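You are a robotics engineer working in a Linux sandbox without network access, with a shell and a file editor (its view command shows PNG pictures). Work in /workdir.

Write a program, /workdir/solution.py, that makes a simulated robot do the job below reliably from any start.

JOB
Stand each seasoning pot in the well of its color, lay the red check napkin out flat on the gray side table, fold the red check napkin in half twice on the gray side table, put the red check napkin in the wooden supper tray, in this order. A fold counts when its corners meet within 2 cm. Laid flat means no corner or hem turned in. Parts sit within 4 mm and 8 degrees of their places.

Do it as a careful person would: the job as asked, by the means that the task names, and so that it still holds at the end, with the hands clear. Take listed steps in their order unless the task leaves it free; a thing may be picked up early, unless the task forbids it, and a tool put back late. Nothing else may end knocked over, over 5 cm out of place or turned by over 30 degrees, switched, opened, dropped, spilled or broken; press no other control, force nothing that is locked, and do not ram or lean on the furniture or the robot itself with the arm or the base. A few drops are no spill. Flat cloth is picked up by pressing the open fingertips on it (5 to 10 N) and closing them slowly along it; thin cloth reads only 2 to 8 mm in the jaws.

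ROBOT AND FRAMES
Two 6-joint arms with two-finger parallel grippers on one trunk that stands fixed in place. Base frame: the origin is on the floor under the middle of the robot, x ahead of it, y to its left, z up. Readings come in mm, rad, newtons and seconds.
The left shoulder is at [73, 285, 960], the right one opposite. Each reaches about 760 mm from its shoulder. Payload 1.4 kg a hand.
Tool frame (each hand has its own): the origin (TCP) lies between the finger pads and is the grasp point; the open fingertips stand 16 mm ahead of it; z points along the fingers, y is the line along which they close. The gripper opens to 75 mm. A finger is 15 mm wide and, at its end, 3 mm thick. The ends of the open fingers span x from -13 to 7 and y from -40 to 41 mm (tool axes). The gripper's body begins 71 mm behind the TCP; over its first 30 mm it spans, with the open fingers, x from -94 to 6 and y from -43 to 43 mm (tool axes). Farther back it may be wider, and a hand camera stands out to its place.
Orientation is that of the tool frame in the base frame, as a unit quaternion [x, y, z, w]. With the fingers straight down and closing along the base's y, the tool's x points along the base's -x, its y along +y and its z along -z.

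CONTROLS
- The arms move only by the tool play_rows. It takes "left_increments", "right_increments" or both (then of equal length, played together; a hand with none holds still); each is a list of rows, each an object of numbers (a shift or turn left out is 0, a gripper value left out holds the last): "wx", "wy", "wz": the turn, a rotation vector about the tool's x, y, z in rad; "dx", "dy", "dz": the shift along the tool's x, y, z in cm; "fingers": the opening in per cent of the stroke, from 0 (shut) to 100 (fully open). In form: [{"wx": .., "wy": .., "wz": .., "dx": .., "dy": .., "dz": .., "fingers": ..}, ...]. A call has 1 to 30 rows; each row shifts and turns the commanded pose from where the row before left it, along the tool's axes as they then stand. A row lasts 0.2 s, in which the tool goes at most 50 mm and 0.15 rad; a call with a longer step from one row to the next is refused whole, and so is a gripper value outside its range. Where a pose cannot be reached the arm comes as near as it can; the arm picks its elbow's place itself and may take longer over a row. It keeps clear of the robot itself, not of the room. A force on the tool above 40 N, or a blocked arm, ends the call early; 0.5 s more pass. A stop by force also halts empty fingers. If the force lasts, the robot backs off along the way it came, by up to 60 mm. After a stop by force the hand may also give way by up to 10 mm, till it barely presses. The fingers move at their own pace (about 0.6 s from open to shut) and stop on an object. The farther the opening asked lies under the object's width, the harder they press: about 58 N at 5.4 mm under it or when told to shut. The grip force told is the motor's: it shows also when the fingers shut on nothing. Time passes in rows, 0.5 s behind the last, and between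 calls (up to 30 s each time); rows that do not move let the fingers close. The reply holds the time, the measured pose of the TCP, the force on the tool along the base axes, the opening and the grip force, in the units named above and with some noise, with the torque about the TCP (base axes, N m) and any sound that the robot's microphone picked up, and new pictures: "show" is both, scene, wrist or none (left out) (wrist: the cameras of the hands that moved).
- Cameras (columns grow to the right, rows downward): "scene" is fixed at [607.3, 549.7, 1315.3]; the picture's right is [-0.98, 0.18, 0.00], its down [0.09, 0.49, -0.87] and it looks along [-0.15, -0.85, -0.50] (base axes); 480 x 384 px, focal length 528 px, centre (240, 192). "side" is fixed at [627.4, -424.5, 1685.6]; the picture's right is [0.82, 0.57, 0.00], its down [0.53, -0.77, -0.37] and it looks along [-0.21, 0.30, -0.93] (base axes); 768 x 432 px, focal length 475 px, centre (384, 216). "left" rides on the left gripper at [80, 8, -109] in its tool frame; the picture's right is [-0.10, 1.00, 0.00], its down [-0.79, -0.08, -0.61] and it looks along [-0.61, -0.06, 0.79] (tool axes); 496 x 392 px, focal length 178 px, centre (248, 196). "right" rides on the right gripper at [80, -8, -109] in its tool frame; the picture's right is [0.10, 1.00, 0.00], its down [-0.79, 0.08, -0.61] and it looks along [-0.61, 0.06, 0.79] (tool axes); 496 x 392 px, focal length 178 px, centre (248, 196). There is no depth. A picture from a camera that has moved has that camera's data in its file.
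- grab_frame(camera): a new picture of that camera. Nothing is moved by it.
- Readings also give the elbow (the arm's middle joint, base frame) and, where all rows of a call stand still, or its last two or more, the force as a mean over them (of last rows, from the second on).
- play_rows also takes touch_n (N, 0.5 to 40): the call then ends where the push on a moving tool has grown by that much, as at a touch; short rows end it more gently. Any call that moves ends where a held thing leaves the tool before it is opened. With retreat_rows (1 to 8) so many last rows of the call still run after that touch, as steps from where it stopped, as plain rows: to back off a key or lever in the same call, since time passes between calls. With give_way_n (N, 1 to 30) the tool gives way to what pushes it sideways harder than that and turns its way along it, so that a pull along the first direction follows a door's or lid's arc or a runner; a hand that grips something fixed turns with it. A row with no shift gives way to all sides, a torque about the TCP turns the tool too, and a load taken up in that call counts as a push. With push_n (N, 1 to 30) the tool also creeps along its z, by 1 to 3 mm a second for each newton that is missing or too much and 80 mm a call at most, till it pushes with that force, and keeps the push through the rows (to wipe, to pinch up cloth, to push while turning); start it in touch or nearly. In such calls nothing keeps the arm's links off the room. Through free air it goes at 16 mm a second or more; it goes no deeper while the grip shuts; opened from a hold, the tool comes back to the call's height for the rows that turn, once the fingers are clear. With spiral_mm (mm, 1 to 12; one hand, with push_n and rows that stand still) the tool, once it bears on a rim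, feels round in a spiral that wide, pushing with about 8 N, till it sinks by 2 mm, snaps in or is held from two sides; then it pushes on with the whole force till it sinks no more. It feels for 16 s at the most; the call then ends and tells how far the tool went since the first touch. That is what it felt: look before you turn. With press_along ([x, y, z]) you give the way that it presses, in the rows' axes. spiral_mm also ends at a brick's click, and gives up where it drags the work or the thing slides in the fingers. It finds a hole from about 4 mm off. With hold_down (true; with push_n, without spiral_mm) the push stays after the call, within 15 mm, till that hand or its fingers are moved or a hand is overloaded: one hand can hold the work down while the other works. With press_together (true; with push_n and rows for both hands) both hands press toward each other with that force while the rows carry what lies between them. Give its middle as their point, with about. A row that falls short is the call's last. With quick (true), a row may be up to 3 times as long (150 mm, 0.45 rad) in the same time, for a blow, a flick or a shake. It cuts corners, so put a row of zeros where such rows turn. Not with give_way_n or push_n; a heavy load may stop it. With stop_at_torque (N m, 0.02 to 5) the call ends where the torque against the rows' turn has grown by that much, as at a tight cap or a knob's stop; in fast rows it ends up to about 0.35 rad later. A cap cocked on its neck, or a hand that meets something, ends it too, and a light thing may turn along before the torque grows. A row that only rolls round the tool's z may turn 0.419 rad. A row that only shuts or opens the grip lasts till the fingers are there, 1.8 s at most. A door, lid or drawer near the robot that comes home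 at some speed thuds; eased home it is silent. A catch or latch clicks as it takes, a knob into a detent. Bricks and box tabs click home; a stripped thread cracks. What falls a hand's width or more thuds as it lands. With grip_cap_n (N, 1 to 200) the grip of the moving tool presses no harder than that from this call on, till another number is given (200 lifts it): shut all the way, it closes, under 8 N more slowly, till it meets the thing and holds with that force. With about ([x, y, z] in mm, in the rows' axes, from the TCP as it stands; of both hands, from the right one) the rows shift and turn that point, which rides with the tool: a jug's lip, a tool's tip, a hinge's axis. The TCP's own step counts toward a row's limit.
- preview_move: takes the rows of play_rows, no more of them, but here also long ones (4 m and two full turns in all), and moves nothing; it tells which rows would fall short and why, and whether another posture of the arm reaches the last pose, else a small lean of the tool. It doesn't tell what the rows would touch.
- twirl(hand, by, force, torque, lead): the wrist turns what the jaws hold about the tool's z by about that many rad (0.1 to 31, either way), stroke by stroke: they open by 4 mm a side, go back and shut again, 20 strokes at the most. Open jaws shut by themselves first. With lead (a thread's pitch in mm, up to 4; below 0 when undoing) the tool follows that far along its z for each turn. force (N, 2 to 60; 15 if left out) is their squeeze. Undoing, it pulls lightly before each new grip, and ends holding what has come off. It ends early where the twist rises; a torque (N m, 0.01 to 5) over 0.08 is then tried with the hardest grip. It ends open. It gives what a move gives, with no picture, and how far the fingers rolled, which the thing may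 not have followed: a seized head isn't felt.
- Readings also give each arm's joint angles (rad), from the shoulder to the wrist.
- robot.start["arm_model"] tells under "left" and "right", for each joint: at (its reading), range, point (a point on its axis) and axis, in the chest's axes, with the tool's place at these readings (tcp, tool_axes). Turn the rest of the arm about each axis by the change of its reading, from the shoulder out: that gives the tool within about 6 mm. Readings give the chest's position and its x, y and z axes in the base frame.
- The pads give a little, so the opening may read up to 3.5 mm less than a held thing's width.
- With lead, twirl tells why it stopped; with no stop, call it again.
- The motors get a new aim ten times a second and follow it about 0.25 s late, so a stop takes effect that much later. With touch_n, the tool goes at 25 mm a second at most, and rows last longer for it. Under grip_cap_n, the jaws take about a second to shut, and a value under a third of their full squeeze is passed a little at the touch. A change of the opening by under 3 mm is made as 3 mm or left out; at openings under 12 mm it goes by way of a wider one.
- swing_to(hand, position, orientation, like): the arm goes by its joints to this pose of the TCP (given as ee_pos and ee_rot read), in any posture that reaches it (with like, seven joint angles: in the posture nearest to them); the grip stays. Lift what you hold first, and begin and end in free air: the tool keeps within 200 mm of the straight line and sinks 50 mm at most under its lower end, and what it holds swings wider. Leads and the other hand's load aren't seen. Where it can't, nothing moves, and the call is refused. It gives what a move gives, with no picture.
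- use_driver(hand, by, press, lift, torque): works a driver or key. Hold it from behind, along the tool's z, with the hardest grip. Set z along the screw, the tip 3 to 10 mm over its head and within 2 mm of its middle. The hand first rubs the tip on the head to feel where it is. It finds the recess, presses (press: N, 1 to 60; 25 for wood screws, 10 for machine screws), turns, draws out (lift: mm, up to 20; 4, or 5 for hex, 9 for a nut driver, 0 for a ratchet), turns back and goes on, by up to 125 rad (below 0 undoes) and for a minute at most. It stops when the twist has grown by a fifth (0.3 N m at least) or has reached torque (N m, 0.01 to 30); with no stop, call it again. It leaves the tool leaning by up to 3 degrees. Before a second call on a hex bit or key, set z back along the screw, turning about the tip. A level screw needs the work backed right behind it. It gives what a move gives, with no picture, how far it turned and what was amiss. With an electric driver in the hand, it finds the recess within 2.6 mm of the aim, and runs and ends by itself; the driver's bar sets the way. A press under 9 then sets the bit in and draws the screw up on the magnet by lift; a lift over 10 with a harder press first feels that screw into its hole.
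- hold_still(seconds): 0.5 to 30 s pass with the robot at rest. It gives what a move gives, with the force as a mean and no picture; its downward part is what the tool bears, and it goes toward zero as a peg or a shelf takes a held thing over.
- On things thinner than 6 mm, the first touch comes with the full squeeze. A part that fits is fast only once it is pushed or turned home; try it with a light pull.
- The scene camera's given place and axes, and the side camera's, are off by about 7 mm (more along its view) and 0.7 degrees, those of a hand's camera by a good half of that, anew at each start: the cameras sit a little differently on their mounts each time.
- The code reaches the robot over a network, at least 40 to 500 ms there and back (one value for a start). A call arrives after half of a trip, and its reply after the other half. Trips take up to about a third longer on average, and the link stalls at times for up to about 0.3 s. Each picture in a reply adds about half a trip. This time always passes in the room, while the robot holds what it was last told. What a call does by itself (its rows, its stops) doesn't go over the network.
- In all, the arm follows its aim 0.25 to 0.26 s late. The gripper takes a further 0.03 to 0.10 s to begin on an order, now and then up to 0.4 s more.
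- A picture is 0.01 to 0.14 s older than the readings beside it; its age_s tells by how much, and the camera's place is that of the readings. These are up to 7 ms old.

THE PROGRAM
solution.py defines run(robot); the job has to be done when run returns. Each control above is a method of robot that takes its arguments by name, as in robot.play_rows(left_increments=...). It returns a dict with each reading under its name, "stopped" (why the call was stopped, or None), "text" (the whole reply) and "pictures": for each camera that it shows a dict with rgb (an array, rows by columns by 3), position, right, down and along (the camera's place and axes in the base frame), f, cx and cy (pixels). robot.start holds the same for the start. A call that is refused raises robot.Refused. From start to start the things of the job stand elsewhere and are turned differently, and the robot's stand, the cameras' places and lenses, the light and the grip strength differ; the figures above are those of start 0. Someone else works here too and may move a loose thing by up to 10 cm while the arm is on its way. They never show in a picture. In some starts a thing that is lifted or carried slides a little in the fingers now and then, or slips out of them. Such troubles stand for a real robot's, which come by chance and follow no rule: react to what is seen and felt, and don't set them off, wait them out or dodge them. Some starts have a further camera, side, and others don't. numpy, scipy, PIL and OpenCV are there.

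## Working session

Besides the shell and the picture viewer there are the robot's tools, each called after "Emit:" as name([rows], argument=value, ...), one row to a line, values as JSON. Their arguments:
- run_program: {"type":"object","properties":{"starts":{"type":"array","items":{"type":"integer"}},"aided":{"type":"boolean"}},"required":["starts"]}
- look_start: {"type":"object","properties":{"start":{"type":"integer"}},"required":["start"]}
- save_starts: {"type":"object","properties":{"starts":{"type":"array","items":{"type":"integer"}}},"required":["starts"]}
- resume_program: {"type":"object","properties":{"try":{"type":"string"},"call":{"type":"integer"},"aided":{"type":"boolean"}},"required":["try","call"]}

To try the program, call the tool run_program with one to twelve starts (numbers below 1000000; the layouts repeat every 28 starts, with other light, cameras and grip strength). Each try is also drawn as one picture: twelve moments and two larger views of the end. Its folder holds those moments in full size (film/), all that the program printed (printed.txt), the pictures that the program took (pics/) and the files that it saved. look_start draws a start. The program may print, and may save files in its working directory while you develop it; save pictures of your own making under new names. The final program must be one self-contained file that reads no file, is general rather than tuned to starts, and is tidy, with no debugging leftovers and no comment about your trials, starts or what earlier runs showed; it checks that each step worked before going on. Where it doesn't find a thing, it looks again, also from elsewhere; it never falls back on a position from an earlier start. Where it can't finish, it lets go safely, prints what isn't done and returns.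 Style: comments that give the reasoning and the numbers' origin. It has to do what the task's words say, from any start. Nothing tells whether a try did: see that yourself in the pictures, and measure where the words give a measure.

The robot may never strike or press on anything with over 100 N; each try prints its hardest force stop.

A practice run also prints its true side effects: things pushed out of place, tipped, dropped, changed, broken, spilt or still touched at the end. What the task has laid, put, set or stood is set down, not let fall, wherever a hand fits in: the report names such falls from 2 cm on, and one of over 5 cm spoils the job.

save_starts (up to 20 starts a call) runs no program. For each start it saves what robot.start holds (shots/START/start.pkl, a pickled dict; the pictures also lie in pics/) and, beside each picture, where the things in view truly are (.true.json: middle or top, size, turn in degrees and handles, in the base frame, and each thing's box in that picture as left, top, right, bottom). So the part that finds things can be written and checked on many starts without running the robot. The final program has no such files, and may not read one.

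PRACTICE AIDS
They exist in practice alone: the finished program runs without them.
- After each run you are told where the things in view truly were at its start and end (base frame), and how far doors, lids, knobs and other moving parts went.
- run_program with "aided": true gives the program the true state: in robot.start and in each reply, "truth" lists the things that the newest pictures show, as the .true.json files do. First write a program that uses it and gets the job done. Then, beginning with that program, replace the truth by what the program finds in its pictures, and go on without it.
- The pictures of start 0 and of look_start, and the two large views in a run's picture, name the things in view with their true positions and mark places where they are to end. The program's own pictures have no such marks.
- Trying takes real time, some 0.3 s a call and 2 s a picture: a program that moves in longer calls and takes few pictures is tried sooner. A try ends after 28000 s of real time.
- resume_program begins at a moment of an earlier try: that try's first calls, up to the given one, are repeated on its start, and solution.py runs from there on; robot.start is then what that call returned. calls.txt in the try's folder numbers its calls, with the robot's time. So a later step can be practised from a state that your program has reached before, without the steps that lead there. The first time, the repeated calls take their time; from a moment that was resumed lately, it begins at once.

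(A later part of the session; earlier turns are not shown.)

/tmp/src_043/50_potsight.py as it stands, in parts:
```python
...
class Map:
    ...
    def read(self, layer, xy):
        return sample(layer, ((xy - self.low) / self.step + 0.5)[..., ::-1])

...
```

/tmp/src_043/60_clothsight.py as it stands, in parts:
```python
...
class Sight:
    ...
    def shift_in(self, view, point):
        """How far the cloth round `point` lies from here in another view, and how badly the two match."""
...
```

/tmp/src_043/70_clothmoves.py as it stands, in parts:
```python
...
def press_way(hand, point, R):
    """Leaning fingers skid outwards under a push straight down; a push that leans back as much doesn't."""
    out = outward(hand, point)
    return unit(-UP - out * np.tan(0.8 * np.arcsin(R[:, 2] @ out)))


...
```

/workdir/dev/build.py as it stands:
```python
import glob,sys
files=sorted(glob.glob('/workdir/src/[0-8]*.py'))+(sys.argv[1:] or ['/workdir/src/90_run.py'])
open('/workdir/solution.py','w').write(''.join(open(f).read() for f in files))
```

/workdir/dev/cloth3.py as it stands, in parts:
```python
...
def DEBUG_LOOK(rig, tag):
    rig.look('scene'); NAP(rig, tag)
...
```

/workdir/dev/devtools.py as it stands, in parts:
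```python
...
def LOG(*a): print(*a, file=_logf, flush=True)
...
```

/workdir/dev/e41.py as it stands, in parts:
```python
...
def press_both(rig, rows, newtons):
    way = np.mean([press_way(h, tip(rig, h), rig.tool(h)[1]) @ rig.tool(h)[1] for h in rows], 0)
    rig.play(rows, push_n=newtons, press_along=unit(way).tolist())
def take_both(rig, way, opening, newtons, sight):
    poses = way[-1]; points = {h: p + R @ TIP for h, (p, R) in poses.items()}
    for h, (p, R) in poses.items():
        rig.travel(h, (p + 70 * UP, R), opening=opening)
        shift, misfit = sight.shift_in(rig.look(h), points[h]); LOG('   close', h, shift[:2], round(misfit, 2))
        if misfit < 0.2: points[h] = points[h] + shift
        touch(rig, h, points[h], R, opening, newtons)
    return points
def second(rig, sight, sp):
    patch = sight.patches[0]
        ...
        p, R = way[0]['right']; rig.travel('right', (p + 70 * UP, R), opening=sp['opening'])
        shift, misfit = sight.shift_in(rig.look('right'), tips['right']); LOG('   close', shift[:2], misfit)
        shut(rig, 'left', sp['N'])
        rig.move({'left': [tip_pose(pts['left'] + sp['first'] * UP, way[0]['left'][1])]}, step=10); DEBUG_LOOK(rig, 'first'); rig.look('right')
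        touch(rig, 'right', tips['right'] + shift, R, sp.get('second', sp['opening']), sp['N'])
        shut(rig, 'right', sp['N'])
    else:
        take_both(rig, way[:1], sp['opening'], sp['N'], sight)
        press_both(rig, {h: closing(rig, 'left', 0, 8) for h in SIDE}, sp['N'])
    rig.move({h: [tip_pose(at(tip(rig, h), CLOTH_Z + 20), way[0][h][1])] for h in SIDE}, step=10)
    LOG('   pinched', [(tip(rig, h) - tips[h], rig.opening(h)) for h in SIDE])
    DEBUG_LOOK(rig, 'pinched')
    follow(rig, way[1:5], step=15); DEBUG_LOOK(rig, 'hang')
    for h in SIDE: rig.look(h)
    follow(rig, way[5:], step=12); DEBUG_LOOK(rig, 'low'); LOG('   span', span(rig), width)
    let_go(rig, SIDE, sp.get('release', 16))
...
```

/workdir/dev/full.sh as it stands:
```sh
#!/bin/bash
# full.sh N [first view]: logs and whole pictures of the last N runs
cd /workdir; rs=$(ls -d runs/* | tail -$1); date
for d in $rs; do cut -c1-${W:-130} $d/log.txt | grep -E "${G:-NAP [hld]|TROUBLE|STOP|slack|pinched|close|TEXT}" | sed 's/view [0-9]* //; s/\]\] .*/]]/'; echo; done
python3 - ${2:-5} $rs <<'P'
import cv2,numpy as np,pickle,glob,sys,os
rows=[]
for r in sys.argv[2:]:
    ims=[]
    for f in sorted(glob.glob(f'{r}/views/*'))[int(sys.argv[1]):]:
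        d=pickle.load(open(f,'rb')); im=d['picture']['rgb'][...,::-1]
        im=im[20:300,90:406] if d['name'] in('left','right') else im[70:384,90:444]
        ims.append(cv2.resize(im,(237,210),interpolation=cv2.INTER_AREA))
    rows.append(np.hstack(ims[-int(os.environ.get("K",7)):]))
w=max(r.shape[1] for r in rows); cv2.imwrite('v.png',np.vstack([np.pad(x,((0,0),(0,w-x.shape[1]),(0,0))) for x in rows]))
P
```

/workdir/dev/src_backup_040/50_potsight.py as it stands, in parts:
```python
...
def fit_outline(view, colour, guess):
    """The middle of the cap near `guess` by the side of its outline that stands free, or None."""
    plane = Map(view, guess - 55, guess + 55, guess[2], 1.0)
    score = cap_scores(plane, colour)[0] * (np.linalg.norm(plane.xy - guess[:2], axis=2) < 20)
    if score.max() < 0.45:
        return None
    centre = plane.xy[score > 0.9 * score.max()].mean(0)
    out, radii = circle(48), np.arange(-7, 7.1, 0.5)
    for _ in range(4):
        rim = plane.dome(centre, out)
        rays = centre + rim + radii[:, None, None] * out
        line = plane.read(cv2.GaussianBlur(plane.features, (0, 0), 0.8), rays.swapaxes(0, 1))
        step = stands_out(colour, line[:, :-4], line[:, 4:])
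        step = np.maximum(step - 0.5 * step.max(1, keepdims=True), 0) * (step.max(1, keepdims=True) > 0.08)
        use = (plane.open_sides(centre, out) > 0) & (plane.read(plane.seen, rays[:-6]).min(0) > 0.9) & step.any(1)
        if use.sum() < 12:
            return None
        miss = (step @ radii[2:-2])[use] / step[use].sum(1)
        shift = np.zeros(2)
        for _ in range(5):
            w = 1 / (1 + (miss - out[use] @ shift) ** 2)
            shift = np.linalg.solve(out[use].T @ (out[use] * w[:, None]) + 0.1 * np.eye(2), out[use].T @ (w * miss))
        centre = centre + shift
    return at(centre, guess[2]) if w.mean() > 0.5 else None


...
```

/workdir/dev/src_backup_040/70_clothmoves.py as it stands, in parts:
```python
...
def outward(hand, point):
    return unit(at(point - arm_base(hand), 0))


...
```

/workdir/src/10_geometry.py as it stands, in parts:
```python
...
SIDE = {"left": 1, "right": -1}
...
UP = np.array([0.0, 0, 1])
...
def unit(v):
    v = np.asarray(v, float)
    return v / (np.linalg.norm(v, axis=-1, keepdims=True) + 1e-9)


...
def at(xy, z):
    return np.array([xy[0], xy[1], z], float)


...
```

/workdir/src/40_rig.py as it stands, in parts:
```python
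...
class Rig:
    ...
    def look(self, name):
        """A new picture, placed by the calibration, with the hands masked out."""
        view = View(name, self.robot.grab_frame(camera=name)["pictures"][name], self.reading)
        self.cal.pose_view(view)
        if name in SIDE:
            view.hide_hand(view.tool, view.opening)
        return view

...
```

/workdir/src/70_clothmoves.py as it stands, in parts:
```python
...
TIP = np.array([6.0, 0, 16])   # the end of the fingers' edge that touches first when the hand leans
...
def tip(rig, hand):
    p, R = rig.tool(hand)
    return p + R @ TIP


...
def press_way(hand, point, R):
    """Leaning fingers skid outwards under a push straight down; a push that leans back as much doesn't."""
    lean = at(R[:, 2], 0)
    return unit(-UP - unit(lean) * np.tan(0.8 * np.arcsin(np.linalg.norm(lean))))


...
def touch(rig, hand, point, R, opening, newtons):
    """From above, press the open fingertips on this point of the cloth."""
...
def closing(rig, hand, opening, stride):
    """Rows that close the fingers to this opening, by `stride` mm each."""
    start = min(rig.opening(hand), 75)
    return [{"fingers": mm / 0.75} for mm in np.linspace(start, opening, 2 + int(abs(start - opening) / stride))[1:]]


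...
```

View /workdir/v.png

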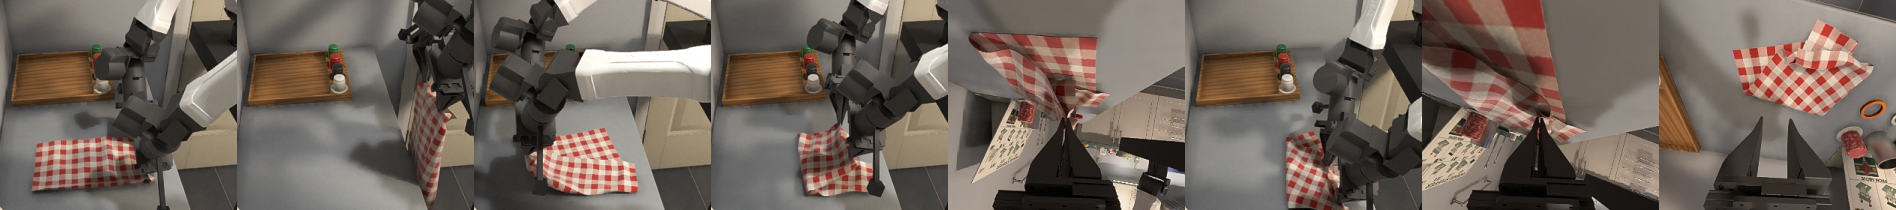

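```bash
cd /workdir && python3 - <<'EOF'
s=open('src/70_clothmoves.py').read()
s=s.replace('''    lean = at(R[:, 2], 0)
    return unit(-UP - unit(lean) * np.tan(0.8 * np.arcsin(np.linalg.norm(lean))))
''','''    out = outward(hand, point)
    return unit(-UP - sum(d * np.tan(share * np.arcsin(R[:, 2] @ d)) for d, share in ((out, 0.8), (np.cross(UP, out), 0.4))))
''')
open('src/70_clothmoves.py','w').write(s)
s=open('dev/e41.py').read()
s=s.replace("""        press_both(rig, {h: closing(rig, 'left', 0, 8) for h in SIDE}, sp['N'])
""","""        for _ in range(5):
            press_both(rig, {h: closing(rig, 'left', 0, sp.get('stride', 12)) for h in SIDE}, sp['N'])
            if not rig.reading['stopped']: break
""").replace("    DEBUG_LOOK(rig, 'pinched')\n","    DEBUG_LOOK(rig, 'pinched'); rig.look('right')\n")
open('dev/e41.py','w').write(s)
EOF
python3 dev/build.py dev/devtools.py dev/cloth3.py dev/e41.py
cat > cache/specs <<'EOF'
[dict(dict(half=4.0, opening=73, N=8, stretch=0, tilt=35, way=((-280,170,0),(-280,70,.5),(-240,45,1),(-160,22,1),(-75,10,1))), **d) for d in (dict(), dict(half=3.5, stretch=6), dict(half=3.7, N=6, stride=6, stretch=6))]
EOF
echo 0 > cache/counter
```

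```text
(no output)
```

Emit:
resume_program(try="083_start108", call=370, aided=true)

```text
start 108: the program ran to its end; ended at 681 s after 46 calls; force stops 0; side effects: none; picture: runs/102_start108/film.png
truly, at the start (base frame, mm): white seasoning pot middle [388.0, -359.0, 768.0], turned -174.0 degrees; black seasoning pot middle [417.0, -159.0, 768.0], turned 23.0 degrees; red seasoning pot middle [397.0, -442.0, 768.0], turned -106.0 degrees; green seasoning pot middle [351.0, -240.0, 768.0], turned 18.0 degrees; red check napkin middle [528.0, 26.0, 759.0], its own corners [[471.0, 19.0, 745.0], [530.0, -49.0, 741.0], [580.0, -23.0, 745.0], [505.0, 168.0, 742.0]], 23% lying open; gray side table top [535.0, 115.0, 740.0], turned -90.0 degrees; wooden supper tray top [607.0, -330.0, 745.0], turned -90.0 degrees; wooden supper tray middle [580.0, -330.0, 752.0], turned -90.0 degrees; piston ring middle [470.0, 220.0, 744.0], turned -90.0 degrees; hand wheel middle [397.0, 335.0, 747.0], turned -90.0 degrees; roll of ground lamb middle [560.0, 217.0, 777.0], turned -90.0 degrees; piston middle [475.0, 305.0, 757.0], turned -90.0 degrees; small ceramic coaster middle [560.0, 217.0, 743.0], turned 0.0 degrees; stuffer barrel middle [560.0, 299.0, 782.0], turned -90.0 degrees; stuffing nozzle middle [400.0, 432.0, 750.0], turned 0.0 degrees
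truly, at the end (base frame, mm): white seasoning pot middle [469.0, -249.0, 774.0], turned 171.0 degrees; black seasoning pot middle [469.0, -302.0, 774.0], turned 23.0 degrees; red seasoning pot middle [470.0, -356.0, 774.0], turned -31.0 degrees; green seasoning pot middle [470.0, -411.0, 774.0], turned 18.0 degrees; red check napkin middle [469.0, 22.0, 751.0], its own corners [[386.0, -37.0, 741.0], [388.0, -5.0, 741.0], [404.0, -40.0, 741.0], [396.0, -49.0, 743.0]], 24% lying open; gray side table top [535.0, 115.0, 740.0], turned -90.0 degrees; wooden supper tray top [607.0, -330.0, 745.0], turned -90.0 degrees; piston ring middle [470.0, 220.0, 744.0], turned -90.0 degrees; roll of ground lamb middle [560.0, 217.0, 777.0], turned -90.0 degrees; small ceramic coaster middle [560.0, 217.0, 743.0], turned 0.0 degrees; hand wheel middle [397.0, 335.0, 747.0], turned -90.0 degrees; stuffing nozzle middle [400.0, 432.0, 750.0], turned 0.0 degrees; piston middle [475.0, 305.0, 757.0], turned -90.0 degrees; stuffer barrel middle [560.0, 299.0, 782.0], turned -90.0 degrees; spindle middle [405.0, 540.0, 784.0], turned 0.0 degrees; wooden supper tray middle [580.0, -330.0, 752.0], turned -90.0 degrees
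{'half': 4.0, 'opening': 73, 'N': 8, 'stretch': 0, 'tilt': 35} [6, 7] [12, 16, 18, 32, 38, 45]
```

Emit:
resume_program(try="083_start108", call=370, aided=true)

```text
start 108: the program ran to its end; ended at 691 s after 46 calls; force stops 0; side effects: none; picture: runs/103_start108/film.png
truly, at the start (base frame, mm): white seasoning pot middle [388.0, -359.0, 768.0], turned -174.0 degrees; black seasoning pot middle [417.0, -159.0, 768.0], turned 23.0 degrees; red seasoning pot middle [397.0, -442.0, 768.0], turned -106.0 degrees; green seasoning pot middle [351.0, -240.0, 768.0], turned 18.0 degrees; red check napkin middle [528.0, 26.0, 759.0], its own corners [[471.0, 19.0, 745.0], [530.0, -49.0, 741.0], [580.0, -23.0, 745.0], [505.0, 168.0, 742.0]], 23% lying open; gray side table top [535.0, 115.0, 740.0], turned -90.0 degrees; wooden supper tray top [607.0, -330.0, 745.0], turned -90.0 degrees; wooden supper tray middle [580.0, -330.0, 752.0], turned -90.0 degrees; piston ring middle [470.0, 220.0, 744.0], turned -90.0 degrees; hand wheel middle [397.0, 335.0, 747.0], turned -90.0 degrees; roll of ground lamb middle [560.0, 217.0, 777.0], turned -90.0 degrees; piston middle [475.0, 305.0, 757.0], turned -90.0 degrees; small ceramic coaster middle [560.0, 217.0, 743.0], turned 0.0 degrees; stuffer barrel middle [560.0, 299.0, 782.0], turned -90.0 degrees; stuffing nozzle middle [400.0, 432.0, 750.0], turned 0.0 degrees
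truly, at the end (base frame, mm): white seasoning pot middle [469.0, -249.0, 774.0], turned 171.0 degrees; black seasoning pot middle [469.0, -302.0, 774.0], turned 23.0 degrees; red seasoning pot middle [470.0, -356.0, 774.0], turned -31.0 degrees; green seasoning pot middle [470.0, -411.0, 774.0], turned 18.0 degrees; red check napkin middle [461.0, 3.0, 745.0], its own corners [[391.0, -57.0, 743.0], [395.0, -70.0, 743.0], [395.0, -77.0, 741.0], [387.0, -55.0, 747.0]], 26% lying open; gray side table top [535.0, 115.0, 740.0], turned -90.0 degrees; wooden supper tray top [607.0, -330.0, 745.0], turned -90.0 degrees; piston ring middle [470.0, 220.0, 744.0], turned -90.0 degrees; roll of ground lamb middle [560.0, 217.0, 777.0], turned -90.0 degrees; small ceramic coaster middle [560.0, 217.0, 743.0], turned 0.0 degrees; hand wheel middle [397.0, 335.0, 747.0], turned -90.0 degrees; stuffing nozzle middle [400.0, 432.0, 750.0], turned 0.0 degrees; piston middle [475.0, 305.0, 757.0], turned -90.0 degrees; stuffer barrel middle [560.0, 299.0, 782.0], turned -90.0 degrees; spindle middle [405.0, 540.0, 784.0], turned 0.0 degrees; wooden supper tray middle [580.0, -330.0, 752.0], turned -90.0 degrees
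{'half': 3.5, 'opening': 73, 'N': 8, 'stretch': 6, 'tilt': 35} [6, 7] [6, 7, 14, 17, 20, 24]
```

Emit:
resume_program(try="083_start108", call=370, aided=true)

```text
start 108: the program ran to its end; ended at 683 s after 47 calls; force stops 0; side effects: none; picture: runs/104_start108/film.png
truly, at the start (base frame, mm): white seasoning pot middle [388.0, -359.0, 768.0], turned -174.0 degrees; black seasoning pot middle [417.0, -159.0, 768.0], turned 23.0 degrees; red seasoning pot middle [397.0, -442.0, 768.0], turned -106.0 degrees; green seasoning pot middle [351.0, -240.0, 768.0], turned 18.0 degrees; red check napkin middle [528.0, 26.0, 759.0], its own corners [[471.0, 19.0, 745.0], [530.0, -49.0, 741.0], [580.0, -23.0, 745.0], [505.0, 168.0, 742.0]], 23% lying open; gray side table top [535.0, 115.0, 740.0], turned -90.0 degrees; wooden supper tray top [607.0, -330.0, 745.0], turned -90.0 degrees; wooden supper tray middle [580.0, -330.0, 752.0], turned -90.0 degrees; piston ring middle [470.0, 220.0, 744.0], turned -90.0 degrees; hand wheel middle [397.0, 335.0, 747.0], turned -90.0 degrees; roll of ground lamb middle [560.0, 217.0, 777.0], turned -90.0 degrees; piston middle [475.0, 305.0, 757.0], turned -90.0 degrees; small ceramic coaster middle [560.0, 217.0, 743.0], turned 0.0 degrees; stuffer barrel middle [560.0, 299.0, 782.0], turned -90.0 degrees; stuffing nozzle middle [400.0, 432.0, 750.0], turned 0.0 degrees
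truly, at the end (base frame, mm): white seasoning pot middle [469.0, -249.0, 774.0], turned 171.0 degrees; black seasoning pot middle [469.0, -302.0, 774.0], turned 23.0 degrees; red seasoning pot middle [470.0, -356.0, 774.0], turned -31.0 degrees; green seasoning pot middle [470.0, -411.0, 774.0], turned 18.0 degrees; red check napkin middle [463.0, -8.0, 745.0], its own corners [[384.0, -64.0, 742.0], [393.0, -74.0, 742.0], [404.0, -90.0, 741.0], [385.0, -65.0, 747.0]], 27% lying open; gray side table top [535.0, 115.0, 740.0], turned -90.0 degrees; wooden supper tray top [607.0, -330.0, 745.0], turned -90.0 degrees; piston ring middle [470.0, 220.0, 744.0], turned -90.0 degrees; roll of ground lamb middle [560.0, 217.0, 777.0], turned -90.0 degrees; small ceramic coaster middle [560.0, 217.0, 743.0], turned 0.0 degrees; hand wheel middle [397.0, 335.0, 747.0], turned -90.0 degrees; stuffing nozzle middle [400.0, 432.0, 750.0], turned 0.0 degrees; piston middle [475.0, 305.0, 757.0], turned -90.0 degrees; stuffer barrel middle [560.0, 299.0, 782.0], turned -90.0 degrees; spindle middle [405.0, 540.0, 784.0], turned 0.0 degrees; wooden supper tray middle [580.0, -330.0, 752.0], turned -90.0 degrees
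{'half': 3.7, 'opening': 73, 'N': 6, 'stretch': 6, 'tilt': 35, 'stride': 6} [6, 7] [5, 13, 13, 19, 32, 33]
```

```bash
cd /workdir && W=130 G='NAP [pfhd]|pinched|STOP|span|close|pressed' dev/full.sh 3
```

```text
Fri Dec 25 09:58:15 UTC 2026
   close left [-4.5  2. ] 0.18
   pressed left [-72.8 394.1] (-76, 37) [-1.8 -0.8 -6.9] tilts [-0.2] [0.01, 0.15, -0.02]
   close right [-6.   7.2] 0.11
   pressed right [-76.2 277.4] (90, 38) [4.9 4.1 1.8] tilts [-0.6 -0.3 -0.4  0. ] [0.02, -0.24, -0.06]
   pinched [(array([-8. , -1.2,  7.4]), 2.8), (array([-2.3, 10.9,  9.8]), 2.8)]
NAP pinched [[-197, 273, 741], [52, 275, 741], [41, 258, 741], [-189, 264, 744]]
NAP hang [[-283, 287, 775], [-272, 282, 780], [-264, 269, 791], [-289, 279, 788]]
   span 112.81364825708978 121.95694810731935
NAP done [[-199, 295, 741], [-197, 327, 741], [-181, 292, 741], [-189, 283, 743]]

   close left [-4.5  2.5] 0.19
   pressed left [-73.8 387. ] (-76, 47) [ 1.7 -0.6 -8.1] tilts [0.3 0.3 0.2] [0.05, -0.04, 0.05]
   close right [-2.5 11. ] 0.1
   pressed right [-73.1 289.3] (90, 38) [3.4 3.  1.4] tilts [-0.5 -0.2] [-0.04, -0.19, -0.01]
   pinched [(array([-7.8,  2.6,  4.6]), 3.0), (array([-0. , 13.9,  8. ]), 3.4)]
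NAP pinched [[-187, 270, 741], [39, 268, 741], [42, 267, 741], [-188, 272, 745]]
NAP hang [[-300, 273, 799], [-269, 268, 793], [-271, 257, 793], [-304, 278, 798]]
   span 104.65024229307998 112.17003181617683
NAP done [[-194, 275, 743], [-190, 262, 743], [-190, 255, 741], [-198, 277, 747]]

   close left [-4.5  4. ] 0.19
   pressed left [-73.3 391.2] (-76, 45) [-1.3  0.5 -7.4] tilts [0.5 0. ] [0.04, 0.0, 0.03]
   close right [-5.3  9.3] 0.11
   pressed right [-75.7 284.2] (90, 38) [5.1 3.8 1.9] tilts [-0.4 -0.4 -0.4  0.1] [0.0, -0.23, -0.06]
   pinched [(array([-8.9,  3.7,  8.4]), 4.6), (array([-1.9, 11.8, 10.6]), 2.8)]
NAP pinched [[-188, 259, 741], [37, 262, 741], [23, 247, 741], [-185, 256, 745]]
NAP hang [[-284, 269, 787], [-278, 255, 799], [-274, 240, 805], [-292, 267, 794]]
   span 110.03148423467206 118.3903036056556
NAP done [[-201, 268, 742], [-192, 258, 742], [-181, 242, 741], [-200, 267, 747]]
```

View /workdir/v.png

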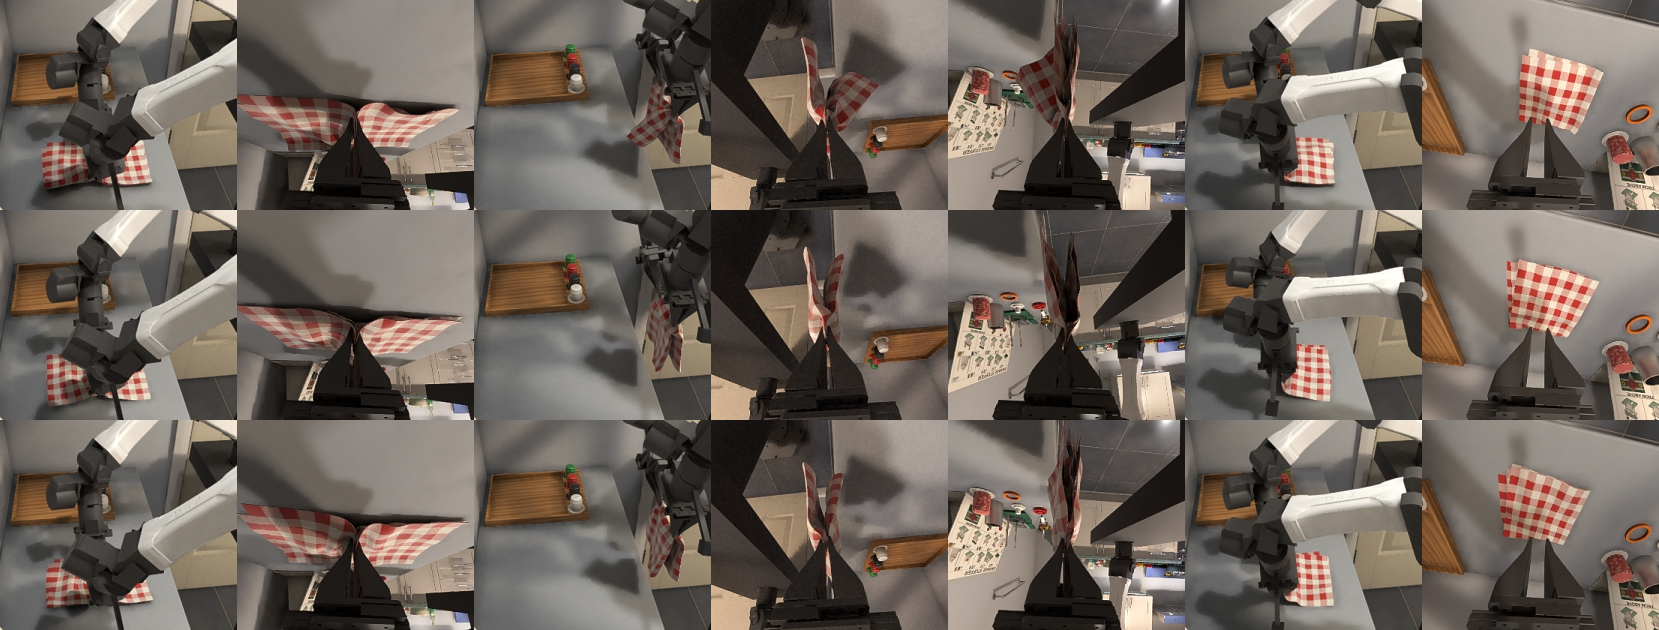

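```bash
cd /workdir && python3 - <<'EOF'
s=open('dev/e41.py').read()
s=s.replace("""        touch(rig, h, points[h], R, opening, newtons)
    return points
""","""        mark = p + R @ TIP; across = np.array([1., 0, 0]); aim_at = points[h]
        for _ in range(4):
            touch(rig, h, aim_at, R, opening, newtons)
            shift, misfit = sight.shift_in(rig.look(h), mark)
            miss = mark + shift - tip(rig, h); LOG('   stance', h, shift[:2], round(misfit, 2), 'miss', miss)
            if abs(miss @ across) < 1.3 or misfit > 0.3: break
            aim_at = aim_at + (miss @ across) * across
    return points
""")
open('dev/e41.py','w').write(s)
EOF
python3 dev/build.py dev/devtools.py dev/cloth3.py dev/e41.py
cat > cache/specs <<'EOF'
[dict(dict(half=3.5, opening=73, N=9, stretch=6, tilt=35, way=((-280,170,0),(-280,70,.5),(-240,45,1),(-160,22,1),(-75,10,1))), **d) for d in (dict(), dict(half=3.7, stretch=12))]
EOF
echo 0 > cache/counter
```

```text
(no output)
```

Emit:
resume_program(try="083_start108", call=370, aided=true)

```text
start 108: the program ran to its end; ended at 708 s after 63 calls; force stops 0; side effects: none; picture: runs/105_start108/film.png
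truly, at the start (base frame, mm): white seasoning pot middle [388.0, -359.0, 768.0], turned -174.0 degrees; black seasoning pot middle [417.0, -159.0, 768.0], turned 23.0 degrees; red seasoning pot middle [397.0, -442.0, 768.0], turned -106.0 degrees; green seasoning pot middle [351.0, -240.0, 768.0], turned 18.0 degrees; red check napkin middle [528.0, 26.0, 759.0], its own corners [[471.0, 19.0, 745.0], [530.0, -49.0, 741.0], [580.0, -23.0, 745.0], [505.0, 168.0, 742.0]], 23% lying open; gray side table top [535.0, 115.0, 740.0], turned -90.0 degrees; wooden supper tray top [607.0, -330.0, 745.0], turned -90.0 degrees; wooden supper tray middle [580.0, -330.0, 752.0], turned -90.0 degrees; piston ring middle [470.0, 220.0, 744.0], turned -90.0 degrees; hand wheel middle [397.0, 335.0, 747.0], turned -90.0 degrees; roll of ground lamb middle [560.0, 217.0, 777.0], turned -90.0 degrees; piston middle [475.0, 305.0, 757.0], turned -90.0 degrees; small ceramic coaster middle [560.0, 217.0, 743.0], turned 0.0 degrees; stuffer barrel middle [560.0, 299.0, 782.0], turned -90.0 degrees; stuffing nozzle middle [400.0, 432.0, 750.0], turned 0.0 degrees
truly, at the end (base frame, mm): white seasoning pot middle [469.0, -249.0, 774.0], turned 171.0 degrees; black seasoning pot middle [469.0, -302.0, 774.0], turned 23.0 degrees; red seasoning pot middle [470.0, -356.0, 774.0], turned -31.0 degrees; green seasoning pot middle [470.0, -411.0, 774.0], turned 18.0 degrees; red check napkin middle [467.0, 7.0, 746.0], its own corners [[389.0, -58.0, 741.0], [377.0, -17.0, 742.0], [387.0, -34.0, 741.0], [390.0, -55.0, 744.0]], 25% lying open; gray side table top [535.0, 115.0, 740.0], turned -90.0 degrees; wooden supper tray top [607.0, -330.0, 745.0], turned -90.0 degrees; piston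 ring middle [470.0, 220.0, 744.0], turned -90.0 degrees; roll of ground lamb middle [560.0, 217.0, 777.0], turned -90.0 degrees; small ceramic coaster middle [560.0, 217.0, 743.0], turned 0.0 degrees; hand wheel middle [397.0, 335.0, 747.0], turned -90.0 degrees; stuffing nozzle middle [400.0, 432.0, 750.0], turned 0.0 degrees; piston middle [475.0, 305.0, 757.0], turned -90.0 degrees; stuffer barrel middle [560.0, 299.0, 782.0], turned -90.0 degrees; spindle middle [405.0, 540.0, 784.0], turned 0.0 degrees; wooden supper tray middle [580.0, -330.0, 752.0], turned -90.0 degrees
{'half': 3.5, 'opening': 73, 'N': 9, 'stretch': 6, 'tilt': 35} [6, 7] [4, 20, 21, 24, 40, 43]
```

Emit:
resume_program(try="083_start108", call=370, aided=true)

```text
start 108: the program ran to its end; ended at 681 s after 48 calls; force stops 0; side effects: none; picture: runs/106_start108/film.png
truly, at the start (base frame, mm): white seasoning pot middle [388.0, -359.0, 768.0], turned -174.0 degrees; black seasoning pot middle [417.0, -159.0, 768.0], turned 23.0 degrees; red seasoning pot middle [397.0, -442.0, 768.0], turned -106.0 degrees; green seasoning pot middle [351.0, -240.0, 768.0], turned 18.0 degrees; red check napkin middle [528.0, 26.0, 759.0], its own corners [[471.0, 19.0, 745.0], [530.0, -49.0, 741.0], [580.0, -23.0, 745.0], [505.0, 168.0, 742.0]], 23% lying open; gray side table top [535.0, 115.0, 740.0], turned -90.0 degrees; wooden supper tray top [607.0, -330.0, 745.0], turned -90.0 degrees; wooden supper tray middle [580.0, -330.0, 752.0], turned -90.0 degrees; piston ring middle [470.0, 220.0, 744.0], turned -90.0 degrees; hand wheel middle [397.0, 335.0, 747.0], turned -90.0 degrees; roll of ground lamb middle [560.0, 217.0, 777.0], turned -90.0 degrees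; piston middle [475.0, 305.0, 757.0], turned -90.0 degrees; small ceramic coaster middle [560.0, 217.0, 743.0], turned 0.0 degrees; stuffer barrel middle [560.0, 299.0, 782.0], turned -90.0 degrees; stuffing nozzle middle [400.0, 432.0, 750.0], turned 0.0 degrees
truly, at the end (base frame, mm): white seasoning pot middle [469.0, -249.0, 774.0], turned 171.0 degrees; black seasoning pot middle [469.0, -302.0, 774.0], turned 23.0 degrees; red seasoning pot middle [470.0, -356.0, 774.0], turned -31.0 degrees; green seasoning pot middle [470.0, -411.0, 774.0], turned 18.0 degrees; red check napkin middle [462.0, -10.0, 745.0], its own corners [[372.0, -53.0, 741.0], [394.0, -70.0, 741.0], [398.0, -86.0, 741.0], [378.0, -60.0, 746.0]], 27% lying open; gray side table top [535.0, 115.0, 740.0], turned -90.0 degrees; wooden supper tray top [607.0, -330.0, 745.0], turned -90.0 degrees; piston ring middle [470.0, 220.0, 744.0], turned -90.0 degrees; roll of ground lamb middle [560.0, 217.0, 777.0], turned -90.0 degrees; small ceramic coaster middle [560.0, 217.0, 743.0], turned 0.0 degrees; hand wheel middle [397.0, 335.0, 747.0], turned -90.0 degrees; stuffing nozzle middle [400.0, 432.0, 750.0], turned 0.0 degrees; piston middle [475.0, 305.0, 757.0], turned -90.0 degrees; stuffer barrel middle [560.0, 299.0, 782.0], turned -90.0 degrees; spindle middle [405.0, 540.0, 784.0], turned 0.0 degrees; wooden supper tray middle [580.0, -330.0, 752.0], turned -90.0 degrees
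{'half': 3.7, 'opening': 73, 'N': 9, 'stretch': 12, 'tilt': 35} [6, 7] [10, 16, 20, 28, 33, 42]
```

```bash
cd /workdir && K=20 W=130 G='NAP [pfhd]|pinched|STOP|span|close|pressed|stance' dev/full.sh 2 && python3 - <<'EOF'
import cv2,numpy as np
im=cv2.imread('v.png'); n=im.shape[1]//237; h=(n+1)//2
im=np.pad(im,((0,0),(0,2*h*237-im.shape[1]),(0,0)))
cv2.imwrite('v.png',np.vstack([im[:210,:h*237],im[:210,h*237:],im[210:,h*237:]]))
EOF
```

```text
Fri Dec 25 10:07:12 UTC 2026
   close left [-4.6  1.2] 0.19
   pressed left [-73.7 386. ] (-77, 46) [ 0.7 -1.9 -8. ] tilts [0.4 0.2] [0.03, 0.01, -0.01]
   stance left [-5.7 -0.7] 0.6 miss [-1.8  0.   8. ]
   close right [-2.7 10.7] 0.11
   pressed right [-73.1 289.2] (90, 38) [4.8 4.  1.6] tilts [-0.5 -0.5  0. ] [0.03, -0.3, -0.06]
   stance right [ 0.2 12.2] 0.2 miss [-1.9 -2.5 -1.6]
   pressed right [-75.1 289.2] (89, 38) [4.8 4.7 1.6] tilts [-0.5 -0.5 -0.1] [-0.05, -0.34, -0.1]
   stance right [ 3. 13.] 0.21 miss [ 2.8 -2.4 -1.6]
   pressed right [-72.3 289.2] (90, 37) [6.8 4.2 1.8] tilts [-0.6 -0.4 -0.4 -0.1] [-0.03, -0.29, -0.11]
   stance right [ 6. 13.] 0.24 miss [ 1.  -1.9 -1.8]
   pinched [(array([-7.7,  0.1,  3.3]), 3.0), (array([ 0.8, 13.6,  7.1]), 2.6)]
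NAP pinched [[-183, 265, 741], [54, 291, 741], [45, 284, 741], [-180, 266, 744]]
NAP hang [[-293, 264, 806], [-268, 299, 780], [-266, 284, 787], [-296, 273, 804]]
   span 100.7286059930984 112.25303188979866
NAP done [[-196, 274, 741], [-208, 315, 742], [-198, 298, 741], [-195, 277, 744]]

   close left [-3.6  2.2] 0.19
   pressed left [-72.6 390. ] (-76, 45) [-1.7  0.3 -6.8] tilts [0.2] [0.03, 0.11, -0.04]
   stance left [-6.4 12.3] 0.5 miss [-1.1  9.8  6.8]
   close right [-4.5 10.5] 0.1
   pressed right [-75.2 285.8] (90, 38) [6.1 4.4 1.1] tilts [-0.5 -0.4 -0.4 -0.2] [-0.05, -0.3, -0.12]
   stance right [ 0.5 12.5] 0.2 miss [-1.1 -2.4 -1.1]
   pinched [(array([-7.8,  0.6,  4.4]), 3.2), (array([-1.2, 14.5,  7.9]), 3.5)]
NAP pinched [[-194, 268, 741], [37, 267, 741], [26, 256, 741], [-185, 261, 745]]
NAP hang [[-281, 291, 777], [-271, 265, 799], [-274, 245, 801], [-292, 270, 807]]
   span 108.12315560963934 124.59038493479238
NAP done [[-213, 279, 741], [-191, 262, 741], [-187, 246, 741], [-207, 272, 746]]
```

View /workdir/v.png

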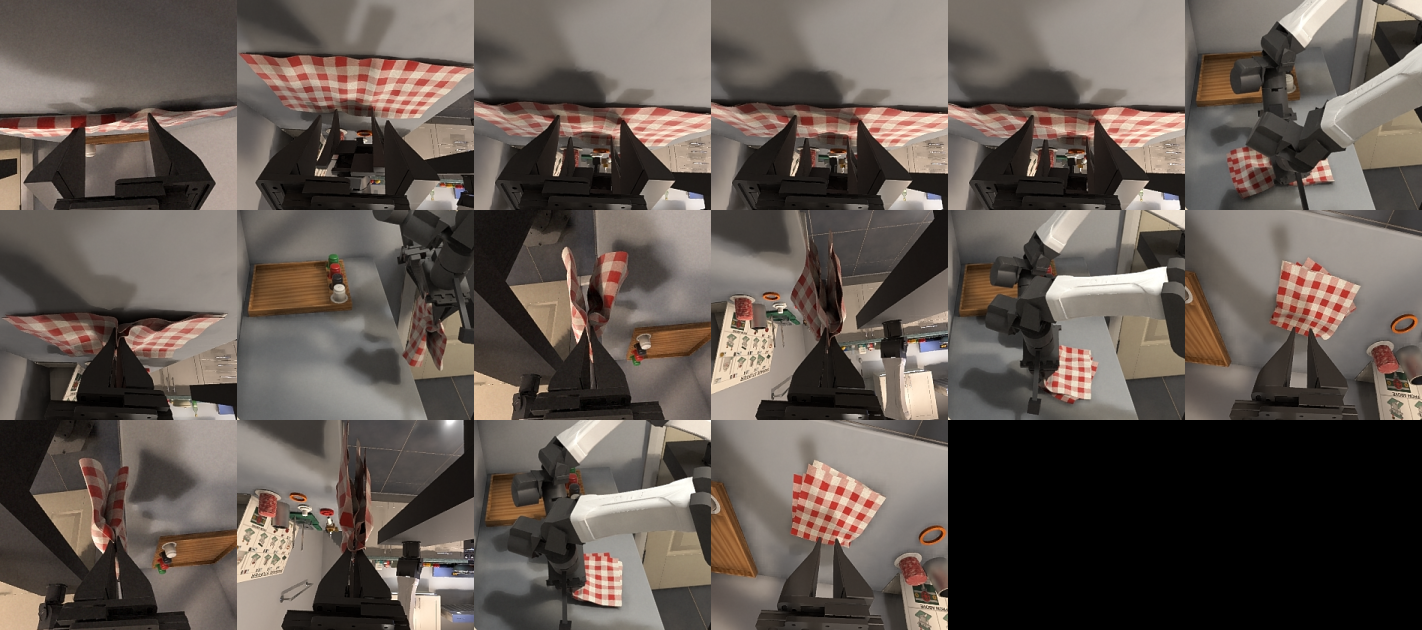

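```bash
cd /workdir; ls; wc -l src/*.py; ls dev | head -100
```

```text
__pycache__
cache
dev
m_scene0.png
m_scene1.png
m_side0.png
m_side1.png
pics
runs
shots
solution.py
src
start0
summ.py
summ2.py
v.png
v1.png
v2.png
v3.png
  196 src/10_geometry.py
  101 src/20_view.py
  232 src/30_calib.py
  240 src/40_rig.py
  167 src/50_potsight.py
  182 src/55_pots.py
  160 src/60_clothsight.py
  252 src/70_clothmoves.py
  239 src/75_spread.py
   97 src/80_fold.py
 1866 total
base0.py
build.py
calfit.pkl
calfit.py
callof.sh
calmodel.py
caps.pkl
caps.py
caps2.pkl
cloth0.py
cloth1.py
cloth2.py
cloth3.py
cu.py
devtools.py
e1.py
e10.py
e11.py
e12.py
e13.py
e14.py
e15.py
e16.py
e17.py
e18.py
e19.py
e2.py
e20.py
e21.py
e22.py
e23.py
e24.py
e25.py
e26.py
e27.py
e28.py
e29.py
e3.py
e30.py
e31.py
e32.py
e33.py
e34.py
e35.py
e36.py
e37.py
e38.py
e39.py
e4.py
e40.py
e41.py
e42.py
e43.py
e44.py
e5.py
e6.py
e7.py
e8.py
e9.py
full.sh
hang.py
heaps.py
kin.py
kin0.py
lat.py
lib.py
mont.py
obs.pkl
ops.py
ov.py
pots0.py
pv.py
seq.py
show.sh
specs
src_backup_040
states.py
surveys.pkl
t.py
t10.py
t11.py
t12.py
t13.py
t14.py
t15.py
t16.py
t17.py
t18.py
t19.py
t2.py
t20.py
t21.py
t22.py
t23.py
t24.py
t25.py
t26.py
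t27.out
t27.py
t28.py
```

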